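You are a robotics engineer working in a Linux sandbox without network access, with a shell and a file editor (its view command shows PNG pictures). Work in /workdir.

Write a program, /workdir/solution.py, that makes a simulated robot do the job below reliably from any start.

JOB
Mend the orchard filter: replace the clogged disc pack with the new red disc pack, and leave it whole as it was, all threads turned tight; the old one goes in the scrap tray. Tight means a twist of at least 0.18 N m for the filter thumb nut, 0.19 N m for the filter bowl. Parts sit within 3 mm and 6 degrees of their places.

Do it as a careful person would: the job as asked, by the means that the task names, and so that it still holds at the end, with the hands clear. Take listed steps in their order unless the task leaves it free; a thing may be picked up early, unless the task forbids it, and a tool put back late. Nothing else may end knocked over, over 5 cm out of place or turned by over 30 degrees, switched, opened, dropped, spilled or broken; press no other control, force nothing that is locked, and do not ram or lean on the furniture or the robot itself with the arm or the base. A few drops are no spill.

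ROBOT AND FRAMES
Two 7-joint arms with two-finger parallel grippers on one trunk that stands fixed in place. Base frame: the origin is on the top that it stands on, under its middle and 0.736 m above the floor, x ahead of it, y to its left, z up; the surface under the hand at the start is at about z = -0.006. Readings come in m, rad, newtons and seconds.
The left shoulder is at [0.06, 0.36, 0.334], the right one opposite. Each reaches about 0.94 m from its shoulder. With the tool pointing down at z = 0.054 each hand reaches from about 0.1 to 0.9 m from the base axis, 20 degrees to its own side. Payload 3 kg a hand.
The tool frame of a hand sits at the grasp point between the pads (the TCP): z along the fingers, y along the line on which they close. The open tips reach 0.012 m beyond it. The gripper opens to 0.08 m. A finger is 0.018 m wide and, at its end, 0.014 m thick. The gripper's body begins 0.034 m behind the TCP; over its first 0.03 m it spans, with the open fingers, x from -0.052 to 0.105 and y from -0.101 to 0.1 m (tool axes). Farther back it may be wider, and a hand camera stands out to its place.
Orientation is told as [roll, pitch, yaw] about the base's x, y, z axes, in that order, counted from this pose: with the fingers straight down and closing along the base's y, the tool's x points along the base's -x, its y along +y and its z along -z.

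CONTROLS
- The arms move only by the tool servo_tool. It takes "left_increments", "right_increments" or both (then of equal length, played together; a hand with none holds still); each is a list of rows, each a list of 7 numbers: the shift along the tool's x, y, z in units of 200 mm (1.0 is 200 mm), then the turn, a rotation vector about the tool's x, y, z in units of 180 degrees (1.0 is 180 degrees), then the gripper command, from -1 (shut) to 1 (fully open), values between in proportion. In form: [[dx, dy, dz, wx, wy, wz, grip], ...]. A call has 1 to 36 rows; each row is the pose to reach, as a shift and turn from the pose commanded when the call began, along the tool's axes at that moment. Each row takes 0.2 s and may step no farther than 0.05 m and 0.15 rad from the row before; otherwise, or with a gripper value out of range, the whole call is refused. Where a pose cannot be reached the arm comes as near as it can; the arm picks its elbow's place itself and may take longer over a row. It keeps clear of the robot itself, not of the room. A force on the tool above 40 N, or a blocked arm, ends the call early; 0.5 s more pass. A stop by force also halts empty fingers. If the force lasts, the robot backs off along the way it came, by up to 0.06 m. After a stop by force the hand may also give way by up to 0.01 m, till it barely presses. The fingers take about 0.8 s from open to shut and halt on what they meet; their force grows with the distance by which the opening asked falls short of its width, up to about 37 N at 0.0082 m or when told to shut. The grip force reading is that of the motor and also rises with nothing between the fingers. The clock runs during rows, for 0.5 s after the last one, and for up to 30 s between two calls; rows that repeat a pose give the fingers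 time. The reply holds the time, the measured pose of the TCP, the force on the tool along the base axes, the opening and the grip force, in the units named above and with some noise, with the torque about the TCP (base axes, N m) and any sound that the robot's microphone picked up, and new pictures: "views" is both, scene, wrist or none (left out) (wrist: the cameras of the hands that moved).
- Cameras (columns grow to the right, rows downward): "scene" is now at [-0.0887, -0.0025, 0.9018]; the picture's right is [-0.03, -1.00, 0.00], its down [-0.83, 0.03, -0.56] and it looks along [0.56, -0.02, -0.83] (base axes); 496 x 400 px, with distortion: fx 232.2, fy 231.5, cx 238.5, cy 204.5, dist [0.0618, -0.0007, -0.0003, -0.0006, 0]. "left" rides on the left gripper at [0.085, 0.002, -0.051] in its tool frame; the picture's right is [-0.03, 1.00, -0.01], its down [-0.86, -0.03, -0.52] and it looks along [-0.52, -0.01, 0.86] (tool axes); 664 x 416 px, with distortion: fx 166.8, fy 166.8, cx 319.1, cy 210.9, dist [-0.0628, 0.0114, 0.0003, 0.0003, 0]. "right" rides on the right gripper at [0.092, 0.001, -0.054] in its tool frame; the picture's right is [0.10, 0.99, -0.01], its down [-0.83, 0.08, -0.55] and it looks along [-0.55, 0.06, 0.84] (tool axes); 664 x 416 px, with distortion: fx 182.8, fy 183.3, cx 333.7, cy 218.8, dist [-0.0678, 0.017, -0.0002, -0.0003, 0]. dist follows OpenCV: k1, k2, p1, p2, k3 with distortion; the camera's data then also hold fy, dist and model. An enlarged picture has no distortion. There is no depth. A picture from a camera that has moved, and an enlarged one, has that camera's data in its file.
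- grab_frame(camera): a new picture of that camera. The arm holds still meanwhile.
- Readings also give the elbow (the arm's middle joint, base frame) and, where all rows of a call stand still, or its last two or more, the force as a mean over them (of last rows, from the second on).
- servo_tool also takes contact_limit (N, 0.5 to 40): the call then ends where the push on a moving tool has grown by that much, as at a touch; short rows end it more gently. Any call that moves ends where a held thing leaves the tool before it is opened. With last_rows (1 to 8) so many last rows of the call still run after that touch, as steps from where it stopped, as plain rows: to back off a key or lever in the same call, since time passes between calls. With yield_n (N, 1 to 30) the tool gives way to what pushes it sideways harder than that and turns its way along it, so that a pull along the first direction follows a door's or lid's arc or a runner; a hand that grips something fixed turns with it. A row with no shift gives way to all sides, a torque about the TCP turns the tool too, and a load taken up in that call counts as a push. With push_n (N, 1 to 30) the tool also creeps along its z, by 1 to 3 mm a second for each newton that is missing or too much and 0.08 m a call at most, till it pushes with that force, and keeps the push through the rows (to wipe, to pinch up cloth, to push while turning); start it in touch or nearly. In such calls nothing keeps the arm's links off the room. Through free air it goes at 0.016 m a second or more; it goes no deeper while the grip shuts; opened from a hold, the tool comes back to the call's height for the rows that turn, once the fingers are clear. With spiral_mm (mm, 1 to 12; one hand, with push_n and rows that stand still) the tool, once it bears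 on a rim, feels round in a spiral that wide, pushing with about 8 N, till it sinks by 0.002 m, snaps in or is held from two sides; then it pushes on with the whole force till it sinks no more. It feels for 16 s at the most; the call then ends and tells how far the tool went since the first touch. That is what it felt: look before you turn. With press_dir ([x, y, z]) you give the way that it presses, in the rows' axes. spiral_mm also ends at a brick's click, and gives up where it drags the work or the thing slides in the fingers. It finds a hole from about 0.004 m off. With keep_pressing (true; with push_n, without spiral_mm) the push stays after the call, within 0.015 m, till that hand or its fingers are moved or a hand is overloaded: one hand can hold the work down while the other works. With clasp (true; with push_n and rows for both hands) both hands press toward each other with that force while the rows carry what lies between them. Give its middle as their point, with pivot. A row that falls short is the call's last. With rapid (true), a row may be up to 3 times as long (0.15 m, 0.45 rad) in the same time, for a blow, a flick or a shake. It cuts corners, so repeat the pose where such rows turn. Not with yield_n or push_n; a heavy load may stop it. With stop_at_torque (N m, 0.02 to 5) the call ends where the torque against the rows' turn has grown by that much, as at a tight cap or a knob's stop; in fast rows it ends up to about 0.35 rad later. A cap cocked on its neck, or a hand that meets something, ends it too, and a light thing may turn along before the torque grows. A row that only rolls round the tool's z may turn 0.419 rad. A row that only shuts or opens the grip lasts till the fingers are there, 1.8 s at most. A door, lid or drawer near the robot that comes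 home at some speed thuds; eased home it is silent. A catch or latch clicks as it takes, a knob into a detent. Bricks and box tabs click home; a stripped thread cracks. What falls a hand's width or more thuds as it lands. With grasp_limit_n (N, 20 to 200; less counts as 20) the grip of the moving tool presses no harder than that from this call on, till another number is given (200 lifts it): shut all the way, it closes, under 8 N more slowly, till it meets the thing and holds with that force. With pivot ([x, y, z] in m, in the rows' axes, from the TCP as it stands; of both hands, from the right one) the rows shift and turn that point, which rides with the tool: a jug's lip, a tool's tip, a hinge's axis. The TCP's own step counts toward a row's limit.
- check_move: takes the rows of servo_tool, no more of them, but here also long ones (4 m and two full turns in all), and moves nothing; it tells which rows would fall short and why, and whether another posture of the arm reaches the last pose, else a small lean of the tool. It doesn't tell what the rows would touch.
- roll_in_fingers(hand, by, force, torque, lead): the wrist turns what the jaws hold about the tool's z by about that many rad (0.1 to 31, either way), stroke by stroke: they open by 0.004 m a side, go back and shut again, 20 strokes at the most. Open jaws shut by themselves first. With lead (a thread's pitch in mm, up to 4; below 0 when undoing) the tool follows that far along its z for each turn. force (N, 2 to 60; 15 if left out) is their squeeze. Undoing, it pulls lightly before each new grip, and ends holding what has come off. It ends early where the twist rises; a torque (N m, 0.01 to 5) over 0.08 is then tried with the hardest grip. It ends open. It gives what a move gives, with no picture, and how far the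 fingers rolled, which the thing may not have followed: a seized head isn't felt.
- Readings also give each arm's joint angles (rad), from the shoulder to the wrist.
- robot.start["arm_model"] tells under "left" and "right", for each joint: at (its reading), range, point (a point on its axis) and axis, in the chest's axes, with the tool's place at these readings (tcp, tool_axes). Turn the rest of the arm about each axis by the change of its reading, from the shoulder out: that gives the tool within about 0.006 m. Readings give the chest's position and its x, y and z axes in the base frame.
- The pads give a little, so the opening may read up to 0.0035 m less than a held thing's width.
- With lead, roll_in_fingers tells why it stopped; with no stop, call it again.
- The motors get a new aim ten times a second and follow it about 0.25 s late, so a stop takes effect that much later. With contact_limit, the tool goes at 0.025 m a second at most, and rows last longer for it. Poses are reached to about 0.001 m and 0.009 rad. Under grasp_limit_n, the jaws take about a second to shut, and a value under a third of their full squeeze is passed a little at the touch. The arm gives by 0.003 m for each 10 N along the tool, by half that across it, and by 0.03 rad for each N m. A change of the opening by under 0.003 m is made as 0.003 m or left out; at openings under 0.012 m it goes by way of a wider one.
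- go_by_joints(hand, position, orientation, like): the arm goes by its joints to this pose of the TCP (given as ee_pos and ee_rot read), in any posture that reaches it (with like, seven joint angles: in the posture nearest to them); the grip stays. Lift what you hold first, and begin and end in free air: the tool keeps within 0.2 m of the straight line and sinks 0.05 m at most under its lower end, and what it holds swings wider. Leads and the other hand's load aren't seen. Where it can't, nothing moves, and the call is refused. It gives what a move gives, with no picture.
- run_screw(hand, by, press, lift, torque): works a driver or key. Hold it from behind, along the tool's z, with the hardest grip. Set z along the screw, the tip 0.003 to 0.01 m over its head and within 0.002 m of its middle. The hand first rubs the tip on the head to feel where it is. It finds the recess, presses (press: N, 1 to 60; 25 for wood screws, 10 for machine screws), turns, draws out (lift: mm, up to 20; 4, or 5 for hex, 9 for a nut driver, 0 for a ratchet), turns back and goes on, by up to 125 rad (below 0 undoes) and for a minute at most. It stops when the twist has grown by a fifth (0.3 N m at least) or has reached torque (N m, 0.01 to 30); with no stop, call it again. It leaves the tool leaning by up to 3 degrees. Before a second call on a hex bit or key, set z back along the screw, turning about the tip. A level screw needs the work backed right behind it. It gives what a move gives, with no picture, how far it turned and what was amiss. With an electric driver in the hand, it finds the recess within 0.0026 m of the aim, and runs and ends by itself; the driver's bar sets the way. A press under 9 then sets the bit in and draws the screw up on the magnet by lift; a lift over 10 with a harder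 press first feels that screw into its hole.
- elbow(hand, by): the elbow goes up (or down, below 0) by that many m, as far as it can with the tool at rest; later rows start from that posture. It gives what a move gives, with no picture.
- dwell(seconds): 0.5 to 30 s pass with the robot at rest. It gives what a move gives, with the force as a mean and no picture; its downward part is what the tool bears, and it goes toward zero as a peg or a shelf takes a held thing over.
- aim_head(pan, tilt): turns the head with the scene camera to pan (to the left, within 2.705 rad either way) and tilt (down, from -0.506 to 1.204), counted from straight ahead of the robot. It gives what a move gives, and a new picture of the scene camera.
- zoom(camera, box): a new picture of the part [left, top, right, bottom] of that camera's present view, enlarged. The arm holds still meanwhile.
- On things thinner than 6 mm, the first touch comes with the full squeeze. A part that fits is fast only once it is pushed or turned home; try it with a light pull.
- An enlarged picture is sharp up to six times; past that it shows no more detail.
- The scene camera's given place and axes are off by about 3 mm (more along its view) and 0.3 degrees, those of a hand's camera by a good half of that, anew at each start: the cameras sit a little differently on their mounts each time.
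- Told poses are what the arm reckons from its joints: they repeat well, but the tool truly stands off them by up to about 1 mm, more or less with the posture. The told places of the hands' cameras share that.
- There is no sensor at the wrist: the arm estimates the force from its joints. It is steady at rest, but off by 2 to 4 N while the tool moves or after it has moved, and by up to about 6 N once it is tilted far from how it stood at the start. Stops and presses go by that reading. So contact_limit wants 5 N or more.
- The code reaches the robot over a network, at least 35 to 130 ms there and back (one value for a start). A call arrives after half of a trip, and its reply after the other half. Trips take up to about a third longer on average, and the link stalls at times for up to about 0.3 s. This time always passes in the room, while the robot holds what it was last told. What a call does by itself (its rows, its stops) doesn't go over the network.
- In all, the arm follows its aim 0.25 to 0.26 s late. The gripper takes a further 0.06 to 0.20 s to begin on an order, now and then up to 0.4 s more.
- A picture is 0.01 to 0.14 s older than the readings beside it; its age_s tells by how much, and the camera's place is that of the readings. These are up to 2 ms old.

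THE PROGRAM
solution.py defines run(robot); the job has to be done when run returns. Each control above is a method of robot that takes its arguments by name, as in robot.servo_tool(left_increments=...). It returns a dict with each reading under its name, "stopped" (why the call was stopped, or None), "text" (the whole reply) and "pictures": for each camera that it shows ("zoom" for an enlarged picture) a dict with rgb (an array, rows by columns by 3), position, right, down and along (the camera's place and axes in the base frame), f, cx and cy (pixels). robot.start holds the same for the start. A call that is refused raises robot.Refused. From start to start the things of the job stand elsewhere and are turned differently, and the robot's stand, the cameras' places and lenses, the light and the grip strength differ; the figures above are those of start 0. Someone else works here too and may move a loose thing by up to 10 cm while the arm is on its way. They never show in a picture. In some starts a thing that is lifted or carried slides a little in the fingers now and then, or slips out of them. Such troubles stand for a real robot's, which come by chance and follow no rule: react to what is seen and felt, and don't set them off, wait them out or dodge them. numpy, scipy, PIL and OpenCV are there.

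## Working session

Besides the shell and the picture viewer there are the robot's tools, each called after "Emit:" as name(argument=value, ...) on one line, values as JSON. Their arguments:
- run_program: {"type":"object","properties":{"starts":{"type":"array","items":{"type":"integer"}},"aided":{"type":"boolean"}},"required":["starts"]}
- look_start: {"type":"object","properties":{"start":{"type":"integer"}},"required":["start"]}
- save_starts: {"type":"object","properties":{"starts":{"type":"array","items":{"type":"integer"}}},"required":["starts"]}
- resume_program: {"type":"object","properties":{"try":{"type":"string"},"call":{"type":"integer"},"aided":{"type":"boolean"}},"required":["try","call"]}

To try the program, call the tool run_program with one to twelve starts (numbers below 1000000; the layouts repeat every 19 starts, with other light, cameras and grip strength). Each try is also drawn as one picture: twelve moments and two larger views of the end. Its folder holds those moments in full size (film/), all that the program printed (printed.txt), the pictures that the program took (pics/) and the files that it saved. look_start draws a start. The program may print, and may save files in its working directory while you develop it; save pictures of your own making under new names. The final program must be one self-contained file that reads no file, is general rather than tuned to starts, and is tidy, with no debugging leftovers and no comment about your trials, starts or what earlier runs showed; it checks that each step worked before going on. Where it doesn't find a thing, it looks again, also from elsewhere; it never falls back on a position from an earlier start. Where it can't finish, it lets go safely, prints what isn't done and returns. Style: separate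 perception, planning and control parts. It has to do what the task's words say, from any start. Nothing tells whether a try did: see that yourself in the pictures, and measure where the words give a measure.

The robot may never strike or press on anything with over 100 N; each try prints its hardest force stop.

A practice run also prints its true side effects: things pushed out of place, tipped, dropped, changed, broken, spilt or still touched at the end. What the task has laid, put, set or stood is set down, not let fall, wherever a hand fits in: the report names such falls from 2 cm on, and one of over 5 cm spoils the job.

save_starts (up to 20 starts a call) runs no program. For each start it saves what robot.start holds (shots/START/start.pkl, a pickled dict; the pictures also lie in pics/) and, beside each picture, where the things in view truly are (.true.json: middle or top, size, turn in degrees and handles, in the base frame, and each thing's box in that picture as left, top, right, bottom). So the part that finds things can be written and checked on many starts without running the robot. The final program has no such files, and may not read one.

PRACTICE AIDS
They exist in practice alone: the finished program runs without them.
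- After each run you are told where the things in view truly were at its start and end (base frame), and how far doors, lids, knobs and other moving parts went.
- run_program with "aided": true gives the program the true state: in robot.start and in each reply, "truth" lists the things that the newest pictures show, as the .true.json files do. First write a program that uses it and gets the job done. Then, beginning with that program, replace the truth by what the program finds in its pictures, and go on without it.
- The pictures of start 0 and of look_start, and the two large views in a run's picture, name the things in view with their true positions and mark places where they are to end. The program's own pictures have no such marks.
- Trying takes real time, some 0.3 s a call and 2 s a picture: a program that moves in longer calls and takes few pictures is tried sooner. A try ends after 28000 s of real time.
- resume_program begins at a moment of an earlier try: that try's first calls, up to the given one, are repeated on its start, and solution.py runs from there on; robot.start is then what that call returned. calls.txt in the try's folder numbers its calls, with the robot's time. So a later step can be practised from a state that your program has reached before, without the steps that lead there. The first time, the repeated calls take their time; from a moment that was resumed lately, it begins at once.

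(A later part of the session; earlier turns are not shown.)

```bash
cd /workdir && sed -n 1,620p solution.py
```

```text
"""Mends the orchard filter: swaps the clogged disc pack for the red one and screws it shut again.

After some geometry and the makes of the things come perception, planning and control.
Lengths are in metres and angles in radians; places are in the base frame unless said otherwise.
"""
import copy
import itertools
import math
from contextlib import suppress
from dataclasses import dataclass
from functools import partial

import cv2
import numpy as np
from scipy import ndimage
from scipy.spatial.transform import Rotation

# ==================================================================================================
# Geometry
# ==================================================================================================

X, Y, UP = np.eye(3)
LEVEL = X + Y
DEGREE = math.pi / 180


def unit(vector):
    return vector / np.maximum(np.linalg.norm(vector, axis=-1, keepdims=True), 1e-12)


def turn(rotation_vector):
    return Rotation.from_rotvec(rotation_vector).as_matrix()


def heading(angle):
    return np.array([math.cos(angle), math.sin(angle), 0.0])


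def bearing(vector):
    return math.atan2(vector[1], vector[0])


def apart(a, b):
    """The level distance between places."""
    return np.linalg.norm((a - b)[..., :2], axis=-1)


def lattice(reach, step):
    """Shifts on a grid that fills the box of the given half sizes."""
    counts = np.round(np.asarray(reach) / step).astype(int)
    return np.array(list(itertools.product(*(range(-n, n + 1) for n in counts)))) * step


def around(centre, radius):
    return centre + radius * unit(lattice((1, 1, 1), 1))


def polygon(radius, sides):
    return radius * np.array([heading(2 * math.pi * k / sides) for k in range(sides)])


def rectangle(length, width):
    return np.array([[1, 1, 0], [-1, 1, 0], [-1, -1, 0], [1, -1, 0]]) * [length / 2, width / 2, 0]


def rounded(length, width, radius):
    centres = rectangle(length - 2 * radius, width - 2 * radius)
    return np.array([centre + radius * heading((2 * k + step) * math.pi / 4)
                     for k, centre in enumerate(centres) for step in range(3)])


def block(outline, low, high):
    """The lower and upper corners of an upright block."""
    return np.array([outline + low * UP, outline + high * UP])


def box_skin(xs, ys, zs, spacing):
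    """Points all over the faces of a box, given by its extent along each axis."""
    ticks = [np.linspace(a, b, math.ceil((b - a) / spacing) + 1) for a, b in (xs, ys, zs)]
    return np.array([point for point in itertools.product(*ticks)
                     if any(value in ends for value, ends in zip(point, (xs, ys, zs)))])


class Pose:
    """A rigid placement: position p and rotation R."""

    def __init__(self, p=(0.0, 0.0, 0.0), R=np.eye(3)):
        self.p = np.array(p, float)
        self.R = np.array(R, float)

    def __matmul__(self, other):
        if isinstance(other, Pose):
            return Pose(self.p + self.R @ other.p, self.R @ other.R)
        return np.asarray(other) @ self.R.T + self.p

    def inverse(self):
        return Pose(-self.R.T @ self.p, self.R.T)

    def shifted(self, shift):
        return Pose(self.p + shift, self.R)

    def at_height(self, z):
        return Pose([self.p[0], self.p[1], z], self.R)

    def step_to(self, other):
        """The shift and the rotation vector, in this pose's axes, that lead to the other."""
        step = self.inverse() @ other
        return step.p, Rotation.from_matrix(step.R).as_rotvec()

    def steps_along(self, path):
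        """The steps to each pose of a path, with turns that count on past half a circle."""
        steps = []
        for shift, rotation in map(self.step_to, path):
            if steps and np.linalg.norm(rotation - steps[-1][1]) > math.pi:
                rotation -= 2 * math.pi * unit(rotation)
            steps.append((shift, rotation))
        return steps

    def is_near(self, other, distance, angle=math.inf):
        return bool(np.all(np.linalg.norm(self.step_to(other), axis=1) < (distance, angle)))

    @property
    def axis(self):
        return self.R[:, 2]

    @property
    def lean(self):
        """The angle between the z axis and the vertical, whichever end is up."""
        return math.acos(min(1.0, abs(self.R[2, 2])))


class Edges:
    """Samples along a solid's edges: point, direction, and the normals of the faces that meet.

    With a window (height, inner and outer radius) they show only through that zone about z.
    """

    def __init__(self, lines, spacing, window=None):
        samples = []
        for start, end, first, second in lines:
            count = max(1, round(np.linalg.norm(end - start) / spacing))
            shares = (np.arange(count) + 0.5) / count
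            samples += [(start + (end - start) * share, unit(end - start), first, second)
                        for share in shares]
        self.samples = np.array(samples)
        self.points = self.samples[:, 0]
        self.window = window

    def seen_from(self, eye):
        """The samples at which one face is turned to the eye and the other away."""
        sight = eye - self.points
        first, second = (np.sum(sight * self.samples[:, k], axis=1) > 0 for k in (2, 3))
        shown = first != second
        if self.window:
            height, inner, outer = self.window
            radii = apart(self.points + sight * (height - self.points[:, 2:]) / sight[:, 2:], 0)
            shown &= (inner <= radii) & (radii <= outer)
        return self.samples[shown]


def solid(layers, spacing=0.002, window=None):
    """The edges of the solid that spans a rising series of level, counterclockwise polygons."""
    layers = np.asarray(layers)
    ahead = np.roll(layers, -1, axis=1)
    walls = unit(np.cross((ahead - layers)[:-1], np.diff(layers, axis=0)))
    lid = np.broadcast_to(UP, walls[:1].shape)
    faces = np.concatenate([-lid, walls, lid])
    rims = (layers, ahead, faces[:-1], faces[1:])
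    ribs = (layers[:-1], layers[1:], walls, np.roll(walls, 1, axis=1))
    return Edges([line for group in (rims, ribs)
                  for line in zip(*(array.reshape(-1, 3) for array in group))], spacing, window)


def rim(corners, face, spacing=0.002, window=None):
    """A closed line on a face, which shows whenever that face is turned to the eye."""
    return Edges([(a, b, face, 0 * UP) for a, b in zip(corners, np.roll(corners, -1, axis=0))],
                 spacing, window)


# ==================================================================================================
# The things
#
# A shape is a list of Edges, by which a thing is found; a bulk is a list of blocks, which the hand
# keeps clear of; a colour gives the ranges of the three measures of Picture.colours.
# ==================================================================================================

ANY = (-9, 9)


@dataclass(frozen=True, eq=False)
class Thing:
    name: str
    shape: list
    bulk: list
    colour: tuple


@dataclass(frozen=True, eq=False)
class Part(Thing):
    """A part of the filter. Its origin is the middle of the body that the fingers take."""
    width: float            # of that body
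    sides: int              # of that body
    foot: float             # from the origin down to where it stands
    top: float              # from the origin up to its upper face
    core: np.ndarray        # points that show its colour from whichever side
    grip: float             # from the origin up to the TCP that holds it properly
    pitch: float = 0.0      # of its thread
    thread: float = 0.0     # the length of its thread
    twist: float = 0.0      # N m, at which it is tight


def corners_of(thing, pose):
    return pose @ np.vstack([corners.reshape(-1, 3) for corners in thing.bulk])


def middle_of(part, pose):
    return pose @ ((part.top - part.foot) / 2 * UP)


def crown_of(part, pose):
    """The point of the part's surface that is right over its middle."""
    radius, half = apart(corners_of(part, Pose()), 0).max(), (part.top + part.foot) / 2
    height = 1 / max(math.sin(pose.lean) / radius, math.cos(pose.lean) / half)
    return middle_of(part, pose) + height * UP


def spot_under(part, pose):
    """The place under the part's origin that is level with its lowest point."""
    return pose.at_height(corners_of(part, pose)[:, 2].min()).p


def resting(part, spot, R=np.eye(3)):
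    """The pose of a part that is turned so and rests on that spot."""
    return Pose(spot - spot_under(part, Pose(R=R)), R)


def ring(name, colour, width, height, bore, sides, **handling):
    half, outer, inner = height / 2, polygon(width / 2, sides), polygon(bore / 2, sides)
    body = block(outer, -half, half)
    shape = [solid(body), rim(outer + half * UP, UP, 0.004), rim(inner + half * UP, UP),
             rim(inner - half * UP, UP, window=(half, 0, 0.45 * bore))]
    core = polygon(0.33 * width, 8)
    return Part(name, shape, [body], colour, width, sides, half, half, core, **handling)


def disc_pack(name, colour):
    return ring(name + " disc pack", colour, 0.042, 0.022, 0.013, 32, grip=0.008)


BLACK = ((-0.3, 0.2), (-0.2, 0.35), (-9, 0.0))
WHITE = ((-0.12, 0.15), (-0.18, 0.1), (0.1, 9))
RED = disc_pack("red", ((0.6, 9), ANY, ANY))
YELLOW = disc_pack("yellow", ((-0.1, 0.4), (-9, -0.65), (-0.4, 9)))
BLUE = disc_pack("blue", ((-9, -0.1), (0.3, 9), ANY))
CLOGGED = disc_pack("clogged", ((0.05, 0.4), (-0.45, -0.1), (-9, 0.0)))
COLLAR = ring("collar", WHITE, 0.042, 0.010, 0.013, 32, grip=0.009)
NUT = ring("thumb nut", BLACK, 0.030, 0.016, 0.0085, 10, grip=0.007,
           pitch=0.0015, thread=0.008, twist=0.18)

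KNOB = solid([polygon(radius, 12) + z * UP for radius, z in
              ((0.0156, -0.009), (0.016, -0.0086), (0.016, 0.0086), (0.0156, 0.009))])
SKIRT = solid(block(polygon(0.0293, 24), -0.130, -0.112), 0.004, window=(0, 0.019, math.inf))
BOWL = Part("bowl", [KNOB, SKIRT],
            [block(polygon(0.0293, 12), -0.130, -0.009), block(polygon(0.016, 12), -0.009, 0.009)],
            BLACK, width=0.032, sides=12, foot=0.130, top=0.009, grip=0.006,
            core=np.vstack([polygon(0.011, 8), polygon(0.027, 4) - 0.121 * UP]),
            pitch=0.003, thread=0.009, twist=0.19)

# Heights over the foot of the filter head.
BOWL_SEAT, STACK_SEAT, SPINDLE_TIP = 0.056, 0.068, 0.1565

PLATE = block(rectangle(0.2, 0.13), 0, 0.012)
HEAD = Thing("filter", [solid(PLATE, 0.008)],
             [PLATE, block(rectangle(0.2, 0.04), 0, BOWL_SEAT),
              block(polygon(0.036, 12), 0, 0.066)],
             ((-0.4, 0.0), (0.0, 0.4), (-9, -0.3)))
SPINDLE = Thing("spindle", [solid(block(polygon(0.006, 16), STACK_SEAT, 0.138), 0.003),
                            solid(block(polygon(0.004, 16), 0.146, SPINDLE_TIP - 0.001), 0.003),
                            rim(polygon(0.0032, 16) + SPINDLE_TIP * UP, UP)],
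                [block(polygon(0.02, 8), 0, SPINDLE_TIP)], (ANY, ANY, ANY))
TRAY_FLOOR, TRAY_RIM = 0.004, 0.03
TRAY_BODY = np.array([rounded(0.135, 0.105, 0.007), rounded(0.14, 0.11, 0.009) + TRAY_RIM * UP])
TRAY_WALLS = [np.roll(block(rectangle(0.137, 0.107), 0, TRAY_RIM), k, axis=1)[:, :2]
              for k in range(4)]
TRAY = Thing("scrap tray", [solid(TRAY_BODY, 0.01), rim(TRAY_BODY[1], UP, 0.02)],
             [block(rectangle(0.14, 0.11), 0, TRAY_FLOOR), *TRAY_WALLS],
             ((-0.1, 0.1), (-0.12, 0.08), (-0.35, 9)))
BOARD_BODY = block(rectangle(0.14, 0.12), 0, 0.008)
BOARD = Thing("spares board", [solid(BOARD_BODY, 0.008)],
              [BOARD_BODY, block(polygon(0.008, 8), 0, 0.018)],
              ((0.15, 0.6), (-0.6, -0.12), (-9, -0.1)))

# The clearest edges of the open finger pads, in the tool's frame.
PADS = [Edges([(np.multiply(a, [1, side, 1]), np.multiply(b, [1, side, 1]), X, 0 * X)
               for side in (-1, 1)
               for a, b in (((0.009, 0.04925, -0.004), (0.009, 0.04925, 0.008)),
                            ((0.009, 0.040, 0.00956), (0.009, 0.048, 0.00956)),
                            ((-0.009, 0.0407, -0.0052), (-0.009, 0.0467, -0.0052)),
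                            ((-0.009, 0.0401, -0.005), (-0.009, 0.0401, -0.001)))], 0.001)]


# ==================================================================================================
# Perception
# ==================================================================================================


class Camera:
    """A camera's place and lens."""

    def __init__(self, data):
        axes = np.column_stack([data["right"], data["down"], data["along"]])
        self.pose = Pose(data["position"], Rotation.from_matrix(axes).as_matrix())
        self.focal = np.array([data["f"], data.get("fy", data["f"])])
        self.centre = np.array([data["cx"], data["cy"]])
        self.radial = data["dist"][:2] if "dist" in data else (0.0, 0.0)
        self.size = np.array(data["rgb"].shape[1::-1])

    def project(self, points):
        local = (np.asarray(points) - self.pose.p) @ self.pose.R
        flat = local[..., :2] / np.maximum(local[..., 2:], 1e-3)
        if any(self.radial):
            r2 = np.sum(flat ** 2, axis=-1, keepdims=True)
            flat = flat * (1 + r2 * (self.radial[0] + r2 * self.radial[1]))
        return self.centre + self.focal * flat

    def contains(self, pixels):
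        return np.all((pixels >= 1) & (pixels <= self.size - 2), axis=-1)

    def pixels_per_metre(self, point):
        return self.focal[0] / max((point - self.pose.p) @ self.pose.axis, 0.02)

    def box_round(self, points):
        """The box to enlarge so that the points fill the picture, at most six times."""
        pixels = self.project(points).reshape(-1, 2)
        low, high = pixels.min(axis=0), pixels.max(axis=0)
        half = self.size / 2 * np.clip(np.max((high - low) / self.size), 1 / 6, 1)
        middle = np.clip((low + high) / 2, half, self.size - half)
        return [int(round(v)) for v in (*(middle - half), *(middle + half))]


def sample(image, pixels):
    """The image's values at a two-dimensional array of pixel places."""
    return cv2.remap(image, pixels.astype(np.float32), None, cv2.INTER_LINEAR,
                     borderMode=cv2.BORDER_REPLICATE)


class Picture(Camera):
    """An enlarged picture, with the means to find edges and colours in it."""

    def __init__(self, data):
        super().__init__(data)
        self.rgb = data["rgb"].astype(np.float32)
        self.smooth = cv2.GaussianBlur(self.rgb, (0, 0), 1.0)
        self._directions = {}

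    def balance(self):
        """Takes the colour cast out, given that the lightest things in the picture are white."""
        light = self.smooth.min(axis=2) * (self.smooth.max(axis=2) < 252)
        white = np.median(self.smooth[light >= np.percentile(light, 90)], axis=0)
        self.smooth *= white.mean() / white

    def greenness(self, table):
        """A copy that shows only how green things are, next to the pixels that show the table."""
        green = np.log(self.smooth + 5) @ np.float32([-1, 2, -1])
        share = np.clip(1.15 + (green - np.median(green[table])) / 0.15, 0, 1)
        picture = copy.copy(self)
        picture.rgb = picture.smooth = np.dstack([100 + 150 * share] * 3)
        picture._directions = {}
        return picture

    def colours(self, points):
        """At each point the logarithms of red and of blue over green, and of the brightness."""
        red, green, blue = np.moveaxis(sample(self.smooth, self.project(points)), -1, 0) + 5
        usual = np.median(self.smooth.mean(axis=2)) + 5
        return np.log(np.dstack([red / green, blue / green, (red + green + blue) / 3 / usual]))

    def likeness(self, thing, points):
        """For a two-dimensional array of points, how much each has the thing's colour (0 to 1)."""
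        colours = self.colours(points)
        excess = (colours - np.clip(colours, *np.transpose(thing.colour))) / (0.1, 0.1, 0.2)
        return self.contains(self.project(points)) / (1 + np.sum(excess ** 2, axis=-1))

    def directions(self, sigma):
        """Per pixel the doubled angle of the edge there, as a vector that fades for weak edges."""
        if sigma not in self._directions:
            tone = cv2.GaussianBlur(np.log(self.rgb + 25), (0, 0), sigma)
            gy, gx = np.gradient(tone, axis=(0, 1))
            xx, yy, xy = (np.sum(a * b, axis=2) for a, b in ((gx, gx), (gy, gy), (gx, gy)))
            total = xx + yy + (0.05 / math.hypot(sigma, 1)) ** 2
            self._directions[sigma] = np.dstack([(xx - yy) / total, 2 * xy / total])
        return self._directions[sigma]

    def outline(self, shape, pose):
        """The shape's outline: its points in the base frame and their normals in the picture."""
        eye = pose.inverse() @ self.pose.p
        samples = np.concatenate([edges.seen_from(eye) for edges in shape])
        if not len(samples):    # the pose puts the shape round the camera
            samples = shape[0].samples
        points, ahead = pose @ samples[:, 0], pose @ (samples[:, 0] + 1e-4 * samples[:, 1])
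        along = unit(self.project(ahead) - self.project(points))
        return points, np.column_stack([-along[:, 1], along[:, 0]])

    def agreement(self, shape, pose, shifts, step):
        """For each shift of the pose, how well the outline follows edges, from -1 to 1."""
        points, normals = self.outline(shape, pose)
        blur = max(1.0, 0.4 * step * self.pixels_per_metre(pose.p + shifts.mean(axis=0)))
        nx, ny = normals.T
        doubled = np.column_stack([nx ** 2 - ny ** 2, 2 * nx * ny])
        pixels = self.project(points + shifts[:, None])
        match = np.sum(sample(self.directions(round(blur)), pixels) * doubled, axis=2)
        return np.mean(match * self.contains(pixels), axis=1)

    def nearest_edges(self, pixels, normals, reach):
        """Along each normal: the distance to the clearest edge nearby, and its weight (0 to 1)."""
        steps, spacing = np.linspace(-reach - 1, reach + 1, 2 * round(2 * reach) + 5, retstep=True)
        line = pixels[:, None] + steps[:, None] * normals[:, None]
        aside = np.column_stack([normals[:, 1], -normals[:, 0]])[:, None]
        profile = np.mean([sample(self.smooth, line + k * aside) for k in (-2, 0, 2)], axis=0)
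        slope = np.linalg.norm(np.gradient(profile, spacing, axis=1), axis=2)
        level = ndimage.maximum_filter1d(profile.mean(axis=2), 13, axis=1) + 25
        peak = slope >= ndimage.maximum_filter1d(slope, 3, axis=1)
        clarity = peak * slope / (slope + 0.05 * level)
        best = 1 + np.argmax((clarity * np.exp(-0.5 * (steps / reach) ** 2))[:, 1:-1], axis=1)
        rows = np.arange(len(pixels))
        before, at, after = (slope[rows, best + k] for k in (-1, 0, 1))
        fine = np.clip(0.5 * (before - after) / np.minimum(before - 2 * at + after, -1e-6), -1, 1)
        weight = np.clip((clarity[rows, best] - 0.15) / 0.35, 0, 1) * self.contains(pixels)
        return steps[best] + fine * spacing, weight


@dataclass
class Fit:
    pose: Pose
    support: float      # the share of the outline that lies on edges


def refine(picture, shape, pose, slack, reach):
    """Pulls the shape's outline onto the edges within reach of it.

    slack tells how far the pose may plausibly be off: three shifts and three turns in its own axes.
    """
    start, support = pose, 0.0
    stiffness = np.diag(1 / np.maximum(slack, 1e-6) ** 2)
    for shrink in (1, 1, 0.7, 0.7, 0.5, 0.35, 0.25, 0.2, 0.15, 0.15):
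        points, normals = picture.outline(shape, pose)
        pixels, scale = picture.project(points), picture.pixels_per_metre(pose.p)
        span = max(2.0, max(0.0003, shrink * reach) * scale)
        gap, weight = picture.nearest_edges(pixels, normals, span)
        support = np.mean(weight * np.exp(-0.5 * (gap / max(0.8, 0.00025 * scale)) ** 2))
        motions = [*pose.R.T, *(np.cross(axis, points - pose.p) for axis in pose.R.T)]
        moved = [picture.project(points + 1e-5 * motion) - pixels for motion in motions]
        slopes = np.sum(moved * normals, axis=2).T / 1e-5
        weight = weight / (1 + (2 * gap / span) ** 2) ** 2 / (0.5 * span) ** 2
        pull = slopes.T @ (weight * gap) + stiffness @ np.hstack(pose.step_to(start))
        change = np.linalg.solve(stiffness + slopes.T @ (slopes * weight[:, None]), pull)
        pose = pose @ Pose(change[:3], turn(change[3:]))
    return Fit(pose, float(support))


def search(picture, shape, poses, shifts, step, slack, keep=4):
    """The best fit of the shape among the given poses, each tried at all shifts."""
    ranked = []
    for pose in poses:
        scores = picture.agreement(shape, pose, shifts, step)
        for _ in range(math.ceil(keep / len(poses))):
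            best = np.argmax(scores)
            ranked.append((scores[best], pose.shifted(shifts[best])))
            scores[np.linalg.norm(shifts - shifts[best], axis=1) < 2.5 * step] = -np.inf
    ranked.sort(key=lambda entry: -entry[0])
    fits = [refine(picture, shape, pose, slack, 1.5 * step) for _, pose in ranked[:keep]]
    return max(fits, key=lambda fit: fit.support)


CELL = 0.005
GRID = np.dstack(np.meshgrid(np.arange(0, 0.95, CELL), np.arange(-0.7, 0.5, CELL), 0,
                             indexing="ij"))
IN_FRONT = GRID[..., 0] > 0.14      # of the robot's own body
TABLE_AREA = rectangle(0.83, 1.02) + [0.465, -0.09, 0]
TALLEST = 0.28      # of the things on the table that are no part of the job


def cells_of(points):
    """The rows and the columns of the grid under the points."""
    cells = np.rint((points[..., :2] - GRID[0, 0, :2]) / CELL).astype(int)
    return tuple(np.moveaxis(np.clip(cells, 0, np.array(GRID.shape[:2]) - 1), -1, 0))


def filled(size, corners):
    """A mask of the convex hull of the corners, which are given as column and row."""
    mask, corners = np.zeros(size, np.uint8), np.rint(corners).astype(np.int32).reshape(-1, 2)
    if len(corners):
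        cv2.fillConvexPoly(mask, cv2.convexHull(corners), 1)
    return mask > 0


def depth_in(mask):
    """For each cell of the grid, how far it lies inside the mask."""
    return ndimage.distance_transform_edt(mask) * CELL


def candidates(picture, thing, stances, spots, slack):
    """For each patch of the spots, the pose that fits best and how well it follows edges."""
    patches = np.round(spots / 0.06) * 0.06
    for patch in np.unique(patches, axis=0):
        pose = search(picture, thing.shape, [pose.shifted(patch) for pose in stances],
                      spots[apart(patches, patch) == 0] - patch, CELL, slack, keep=1).pose
        yield pose, picture.agreement(thing.shape, pose, np.zeros((1, 3)), 0)[0]


class Overview:
    """What one picture of the whole table tells."""

    def __init__(self, picture, table):
        self.picture = picture
        self.ground = GRID + table * UP
        self.bare_pixels = self._bare_pixels()
        self.explained = self.bare_pixels.copy()
        self.bare = self._on_grid(self.bare_pixels)
        self.on_table = depth_in(filled(self.bare.shape, np.argwhere(self.bare)[:, ::-1])) > 0.015

    def _bare_pixels(self):
        """The wide, even patches that have the hue which prevails in front of the robot.

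        Glare has no hue to go by, and never counts.
        """
        tone = np.log(self.picture.smooth + 5)
        hue = tone - tone.mean(axis=2, keepdims=True)
        slope = np.linalg.norm(np.gradient(tone, axis=(0, 1)), axis=(0, 3))
        front = filled(slope.shape, self.picture.project(rectangle(0.3, 0.8) + 0.45 * X))
        calm = (slope < 0.03) & (front if front.mean() > 0.05 else True)
        off = np.linalg.norm(hue - np.median(hue[calm], axis=0), axis=2)
        off[cv2.blur(self.picture.rgb, (3, 3)).min(axis=2) > 248] = 1
        even = ndimage.binary_opening(((slope < 0.04) & (off < 0.05))
                                      | ((slope < 0.1) & (off < 0.035)))
        labels, count = ndimage.label(even)
        patches = np.arange(1, count + 1)
        good = ((ndimage.sum(even, labels, patches) > 150)
                & (np.array(ndimage.median(off, labels, patches)) < 0.033))
        return ndimage.binary_dilation(np.isin(labels, patches[good]))

    def _shown_in(self, mask, points):
        pixels = self.picture.project(points)
        return (sample(mask.astype(np.float32), pixels) > 0.5) & self.picture.contains(pixels)

    def _on_grid(self, mask, height=0.0):
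        return self._shown_in(mask, self.ground + height * UP)

    def _unexplained(self):
        return self.on_table & ~self._on_grid(self.explained)

    def explain(self, thing, pose):
        """Marks the pixels that a known thing accounts for."""
        for corners in thing.bulk:
            widened = around(pose @ corners.reshape(-1, 1, 3), 0.012)
            self.explained |= filled(self.explained.shape, self.picture.project(widened))

    def find_flat(self, thing, last=None):
        """The pose of a wide, four-cornered thing, or None.

        It is told by its outline, its colour and the bare table all round it, and is believed more
        readily where it was last seen. The tray is outlined by hue alone, as its shadow is as bold.
        """
        length, width, height = thing.bulk[0][1, 0] * [2, 2, 1]
        face = rim(rectangle(0.75 * length, 0.75 * width) + height * UP, UP).points[None]
        border = rim(rectangle(length + 0.06, width + 0.06) + 0.01 * UP, UP).points[None]
        alike = ndimage.uniform_filter(self.picture.likeness(thing, self.ground + height * UP), 19)
        spots = self.ground[(depth_in(self._unexplained()) > 0.32 * width) & (alike > 0.35)]
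        stances = [Pose(R=turn(angle * UP)) for angle in np.arange(0, 180, 5) * DEGREE]
        picture = self.picture.greenness(self.bare_pixels) if thing is TRAY else self.picture
        best, least = None, 0.3
        for pose, edges in candidates(picture, thing, stances, spots, (0.01, 0.01, 0, 0, 0, 0.1)):
            inside, outside = (self._shown_in(self.bare_pixels, pose @ line).mean()
                               for line in (face, border))
            colour = np.median(self.picture.likeness(thing, pose @ face))
            trust = 1.5 if last and apart(pose.p, last.p) < 0.015 else 1.0
            score = trust * edges * colour * max(0, outside - inside)
            if score > least:
                best, least = pose, score
        return best

    def sightings(self, part, count):
        """The poses in which a loose part most likely stands or lies.

        It is told by its outline and its colour, and by that colour's ending with it.
        """
        scored, slack = [], (0.005, 0.005, 0.005, 0.1, 0.1, 0)
        leans = (90, 72, 54) if part is BOWL else (90,)
        within = IN_FRONT & (depth_in(~self.on_table) < 0.6 * part.foot)    # it may overhang
        for stances in ([resting(part, 0)], *(leaning(part, 0, [lean]) for lean in leans)):
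            height = stances[0].p[2]
            alike = self.picture.likeness(part, self.ground + height * UP)
            alike = ndimage.uniform_filter(alike * ~self._on_grid(self.bare_pixels, height), 5)
            spots = self.ground[(alike > 0.35) & within]
            for pose, edges in candidates(self.picture, part, stances, spots, slack):
                score = edges * colour_match(self.picture, part, pose)
                beside = alike[cells_of(pose.p + polygon(part.width, 12))].mean()
                if score > 0.4:
                    scored.append((score - 0.3 * beside, pose))
        poses = []
        for _, pose in sorted(scored, key=lambda entry: -entry[0]):
            if all(apart(pose.p, other.p) > 0.03 for other in poses):
                poses.append(pose)
        return poses[:count]

    def clutter(self):
        """For each cell, the greatest height that an unknown thing there can have."""
        explained = ndimage.binary_closing(self.explained, iterations=3) | self.explained
        heights = np.zeros(self.bare.shape)
        for height in np.arange(0, TALLEST, CELL):
            heights[~self._on_grid(explained, height)] = height + CELL
        return heights * (self.on_table & ~self._on_grid(explained))


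def spins(part, pose):
    """The pose in as many turns about its axis as the part's flats call for."""
    count = 4 if part.sides < 20 else 1
    return [pose @ Pose(R=turn(2 * math.pi * k / count / part.sides * UP)) for k in range(count)]


def leaning(part, spot, leans):
```

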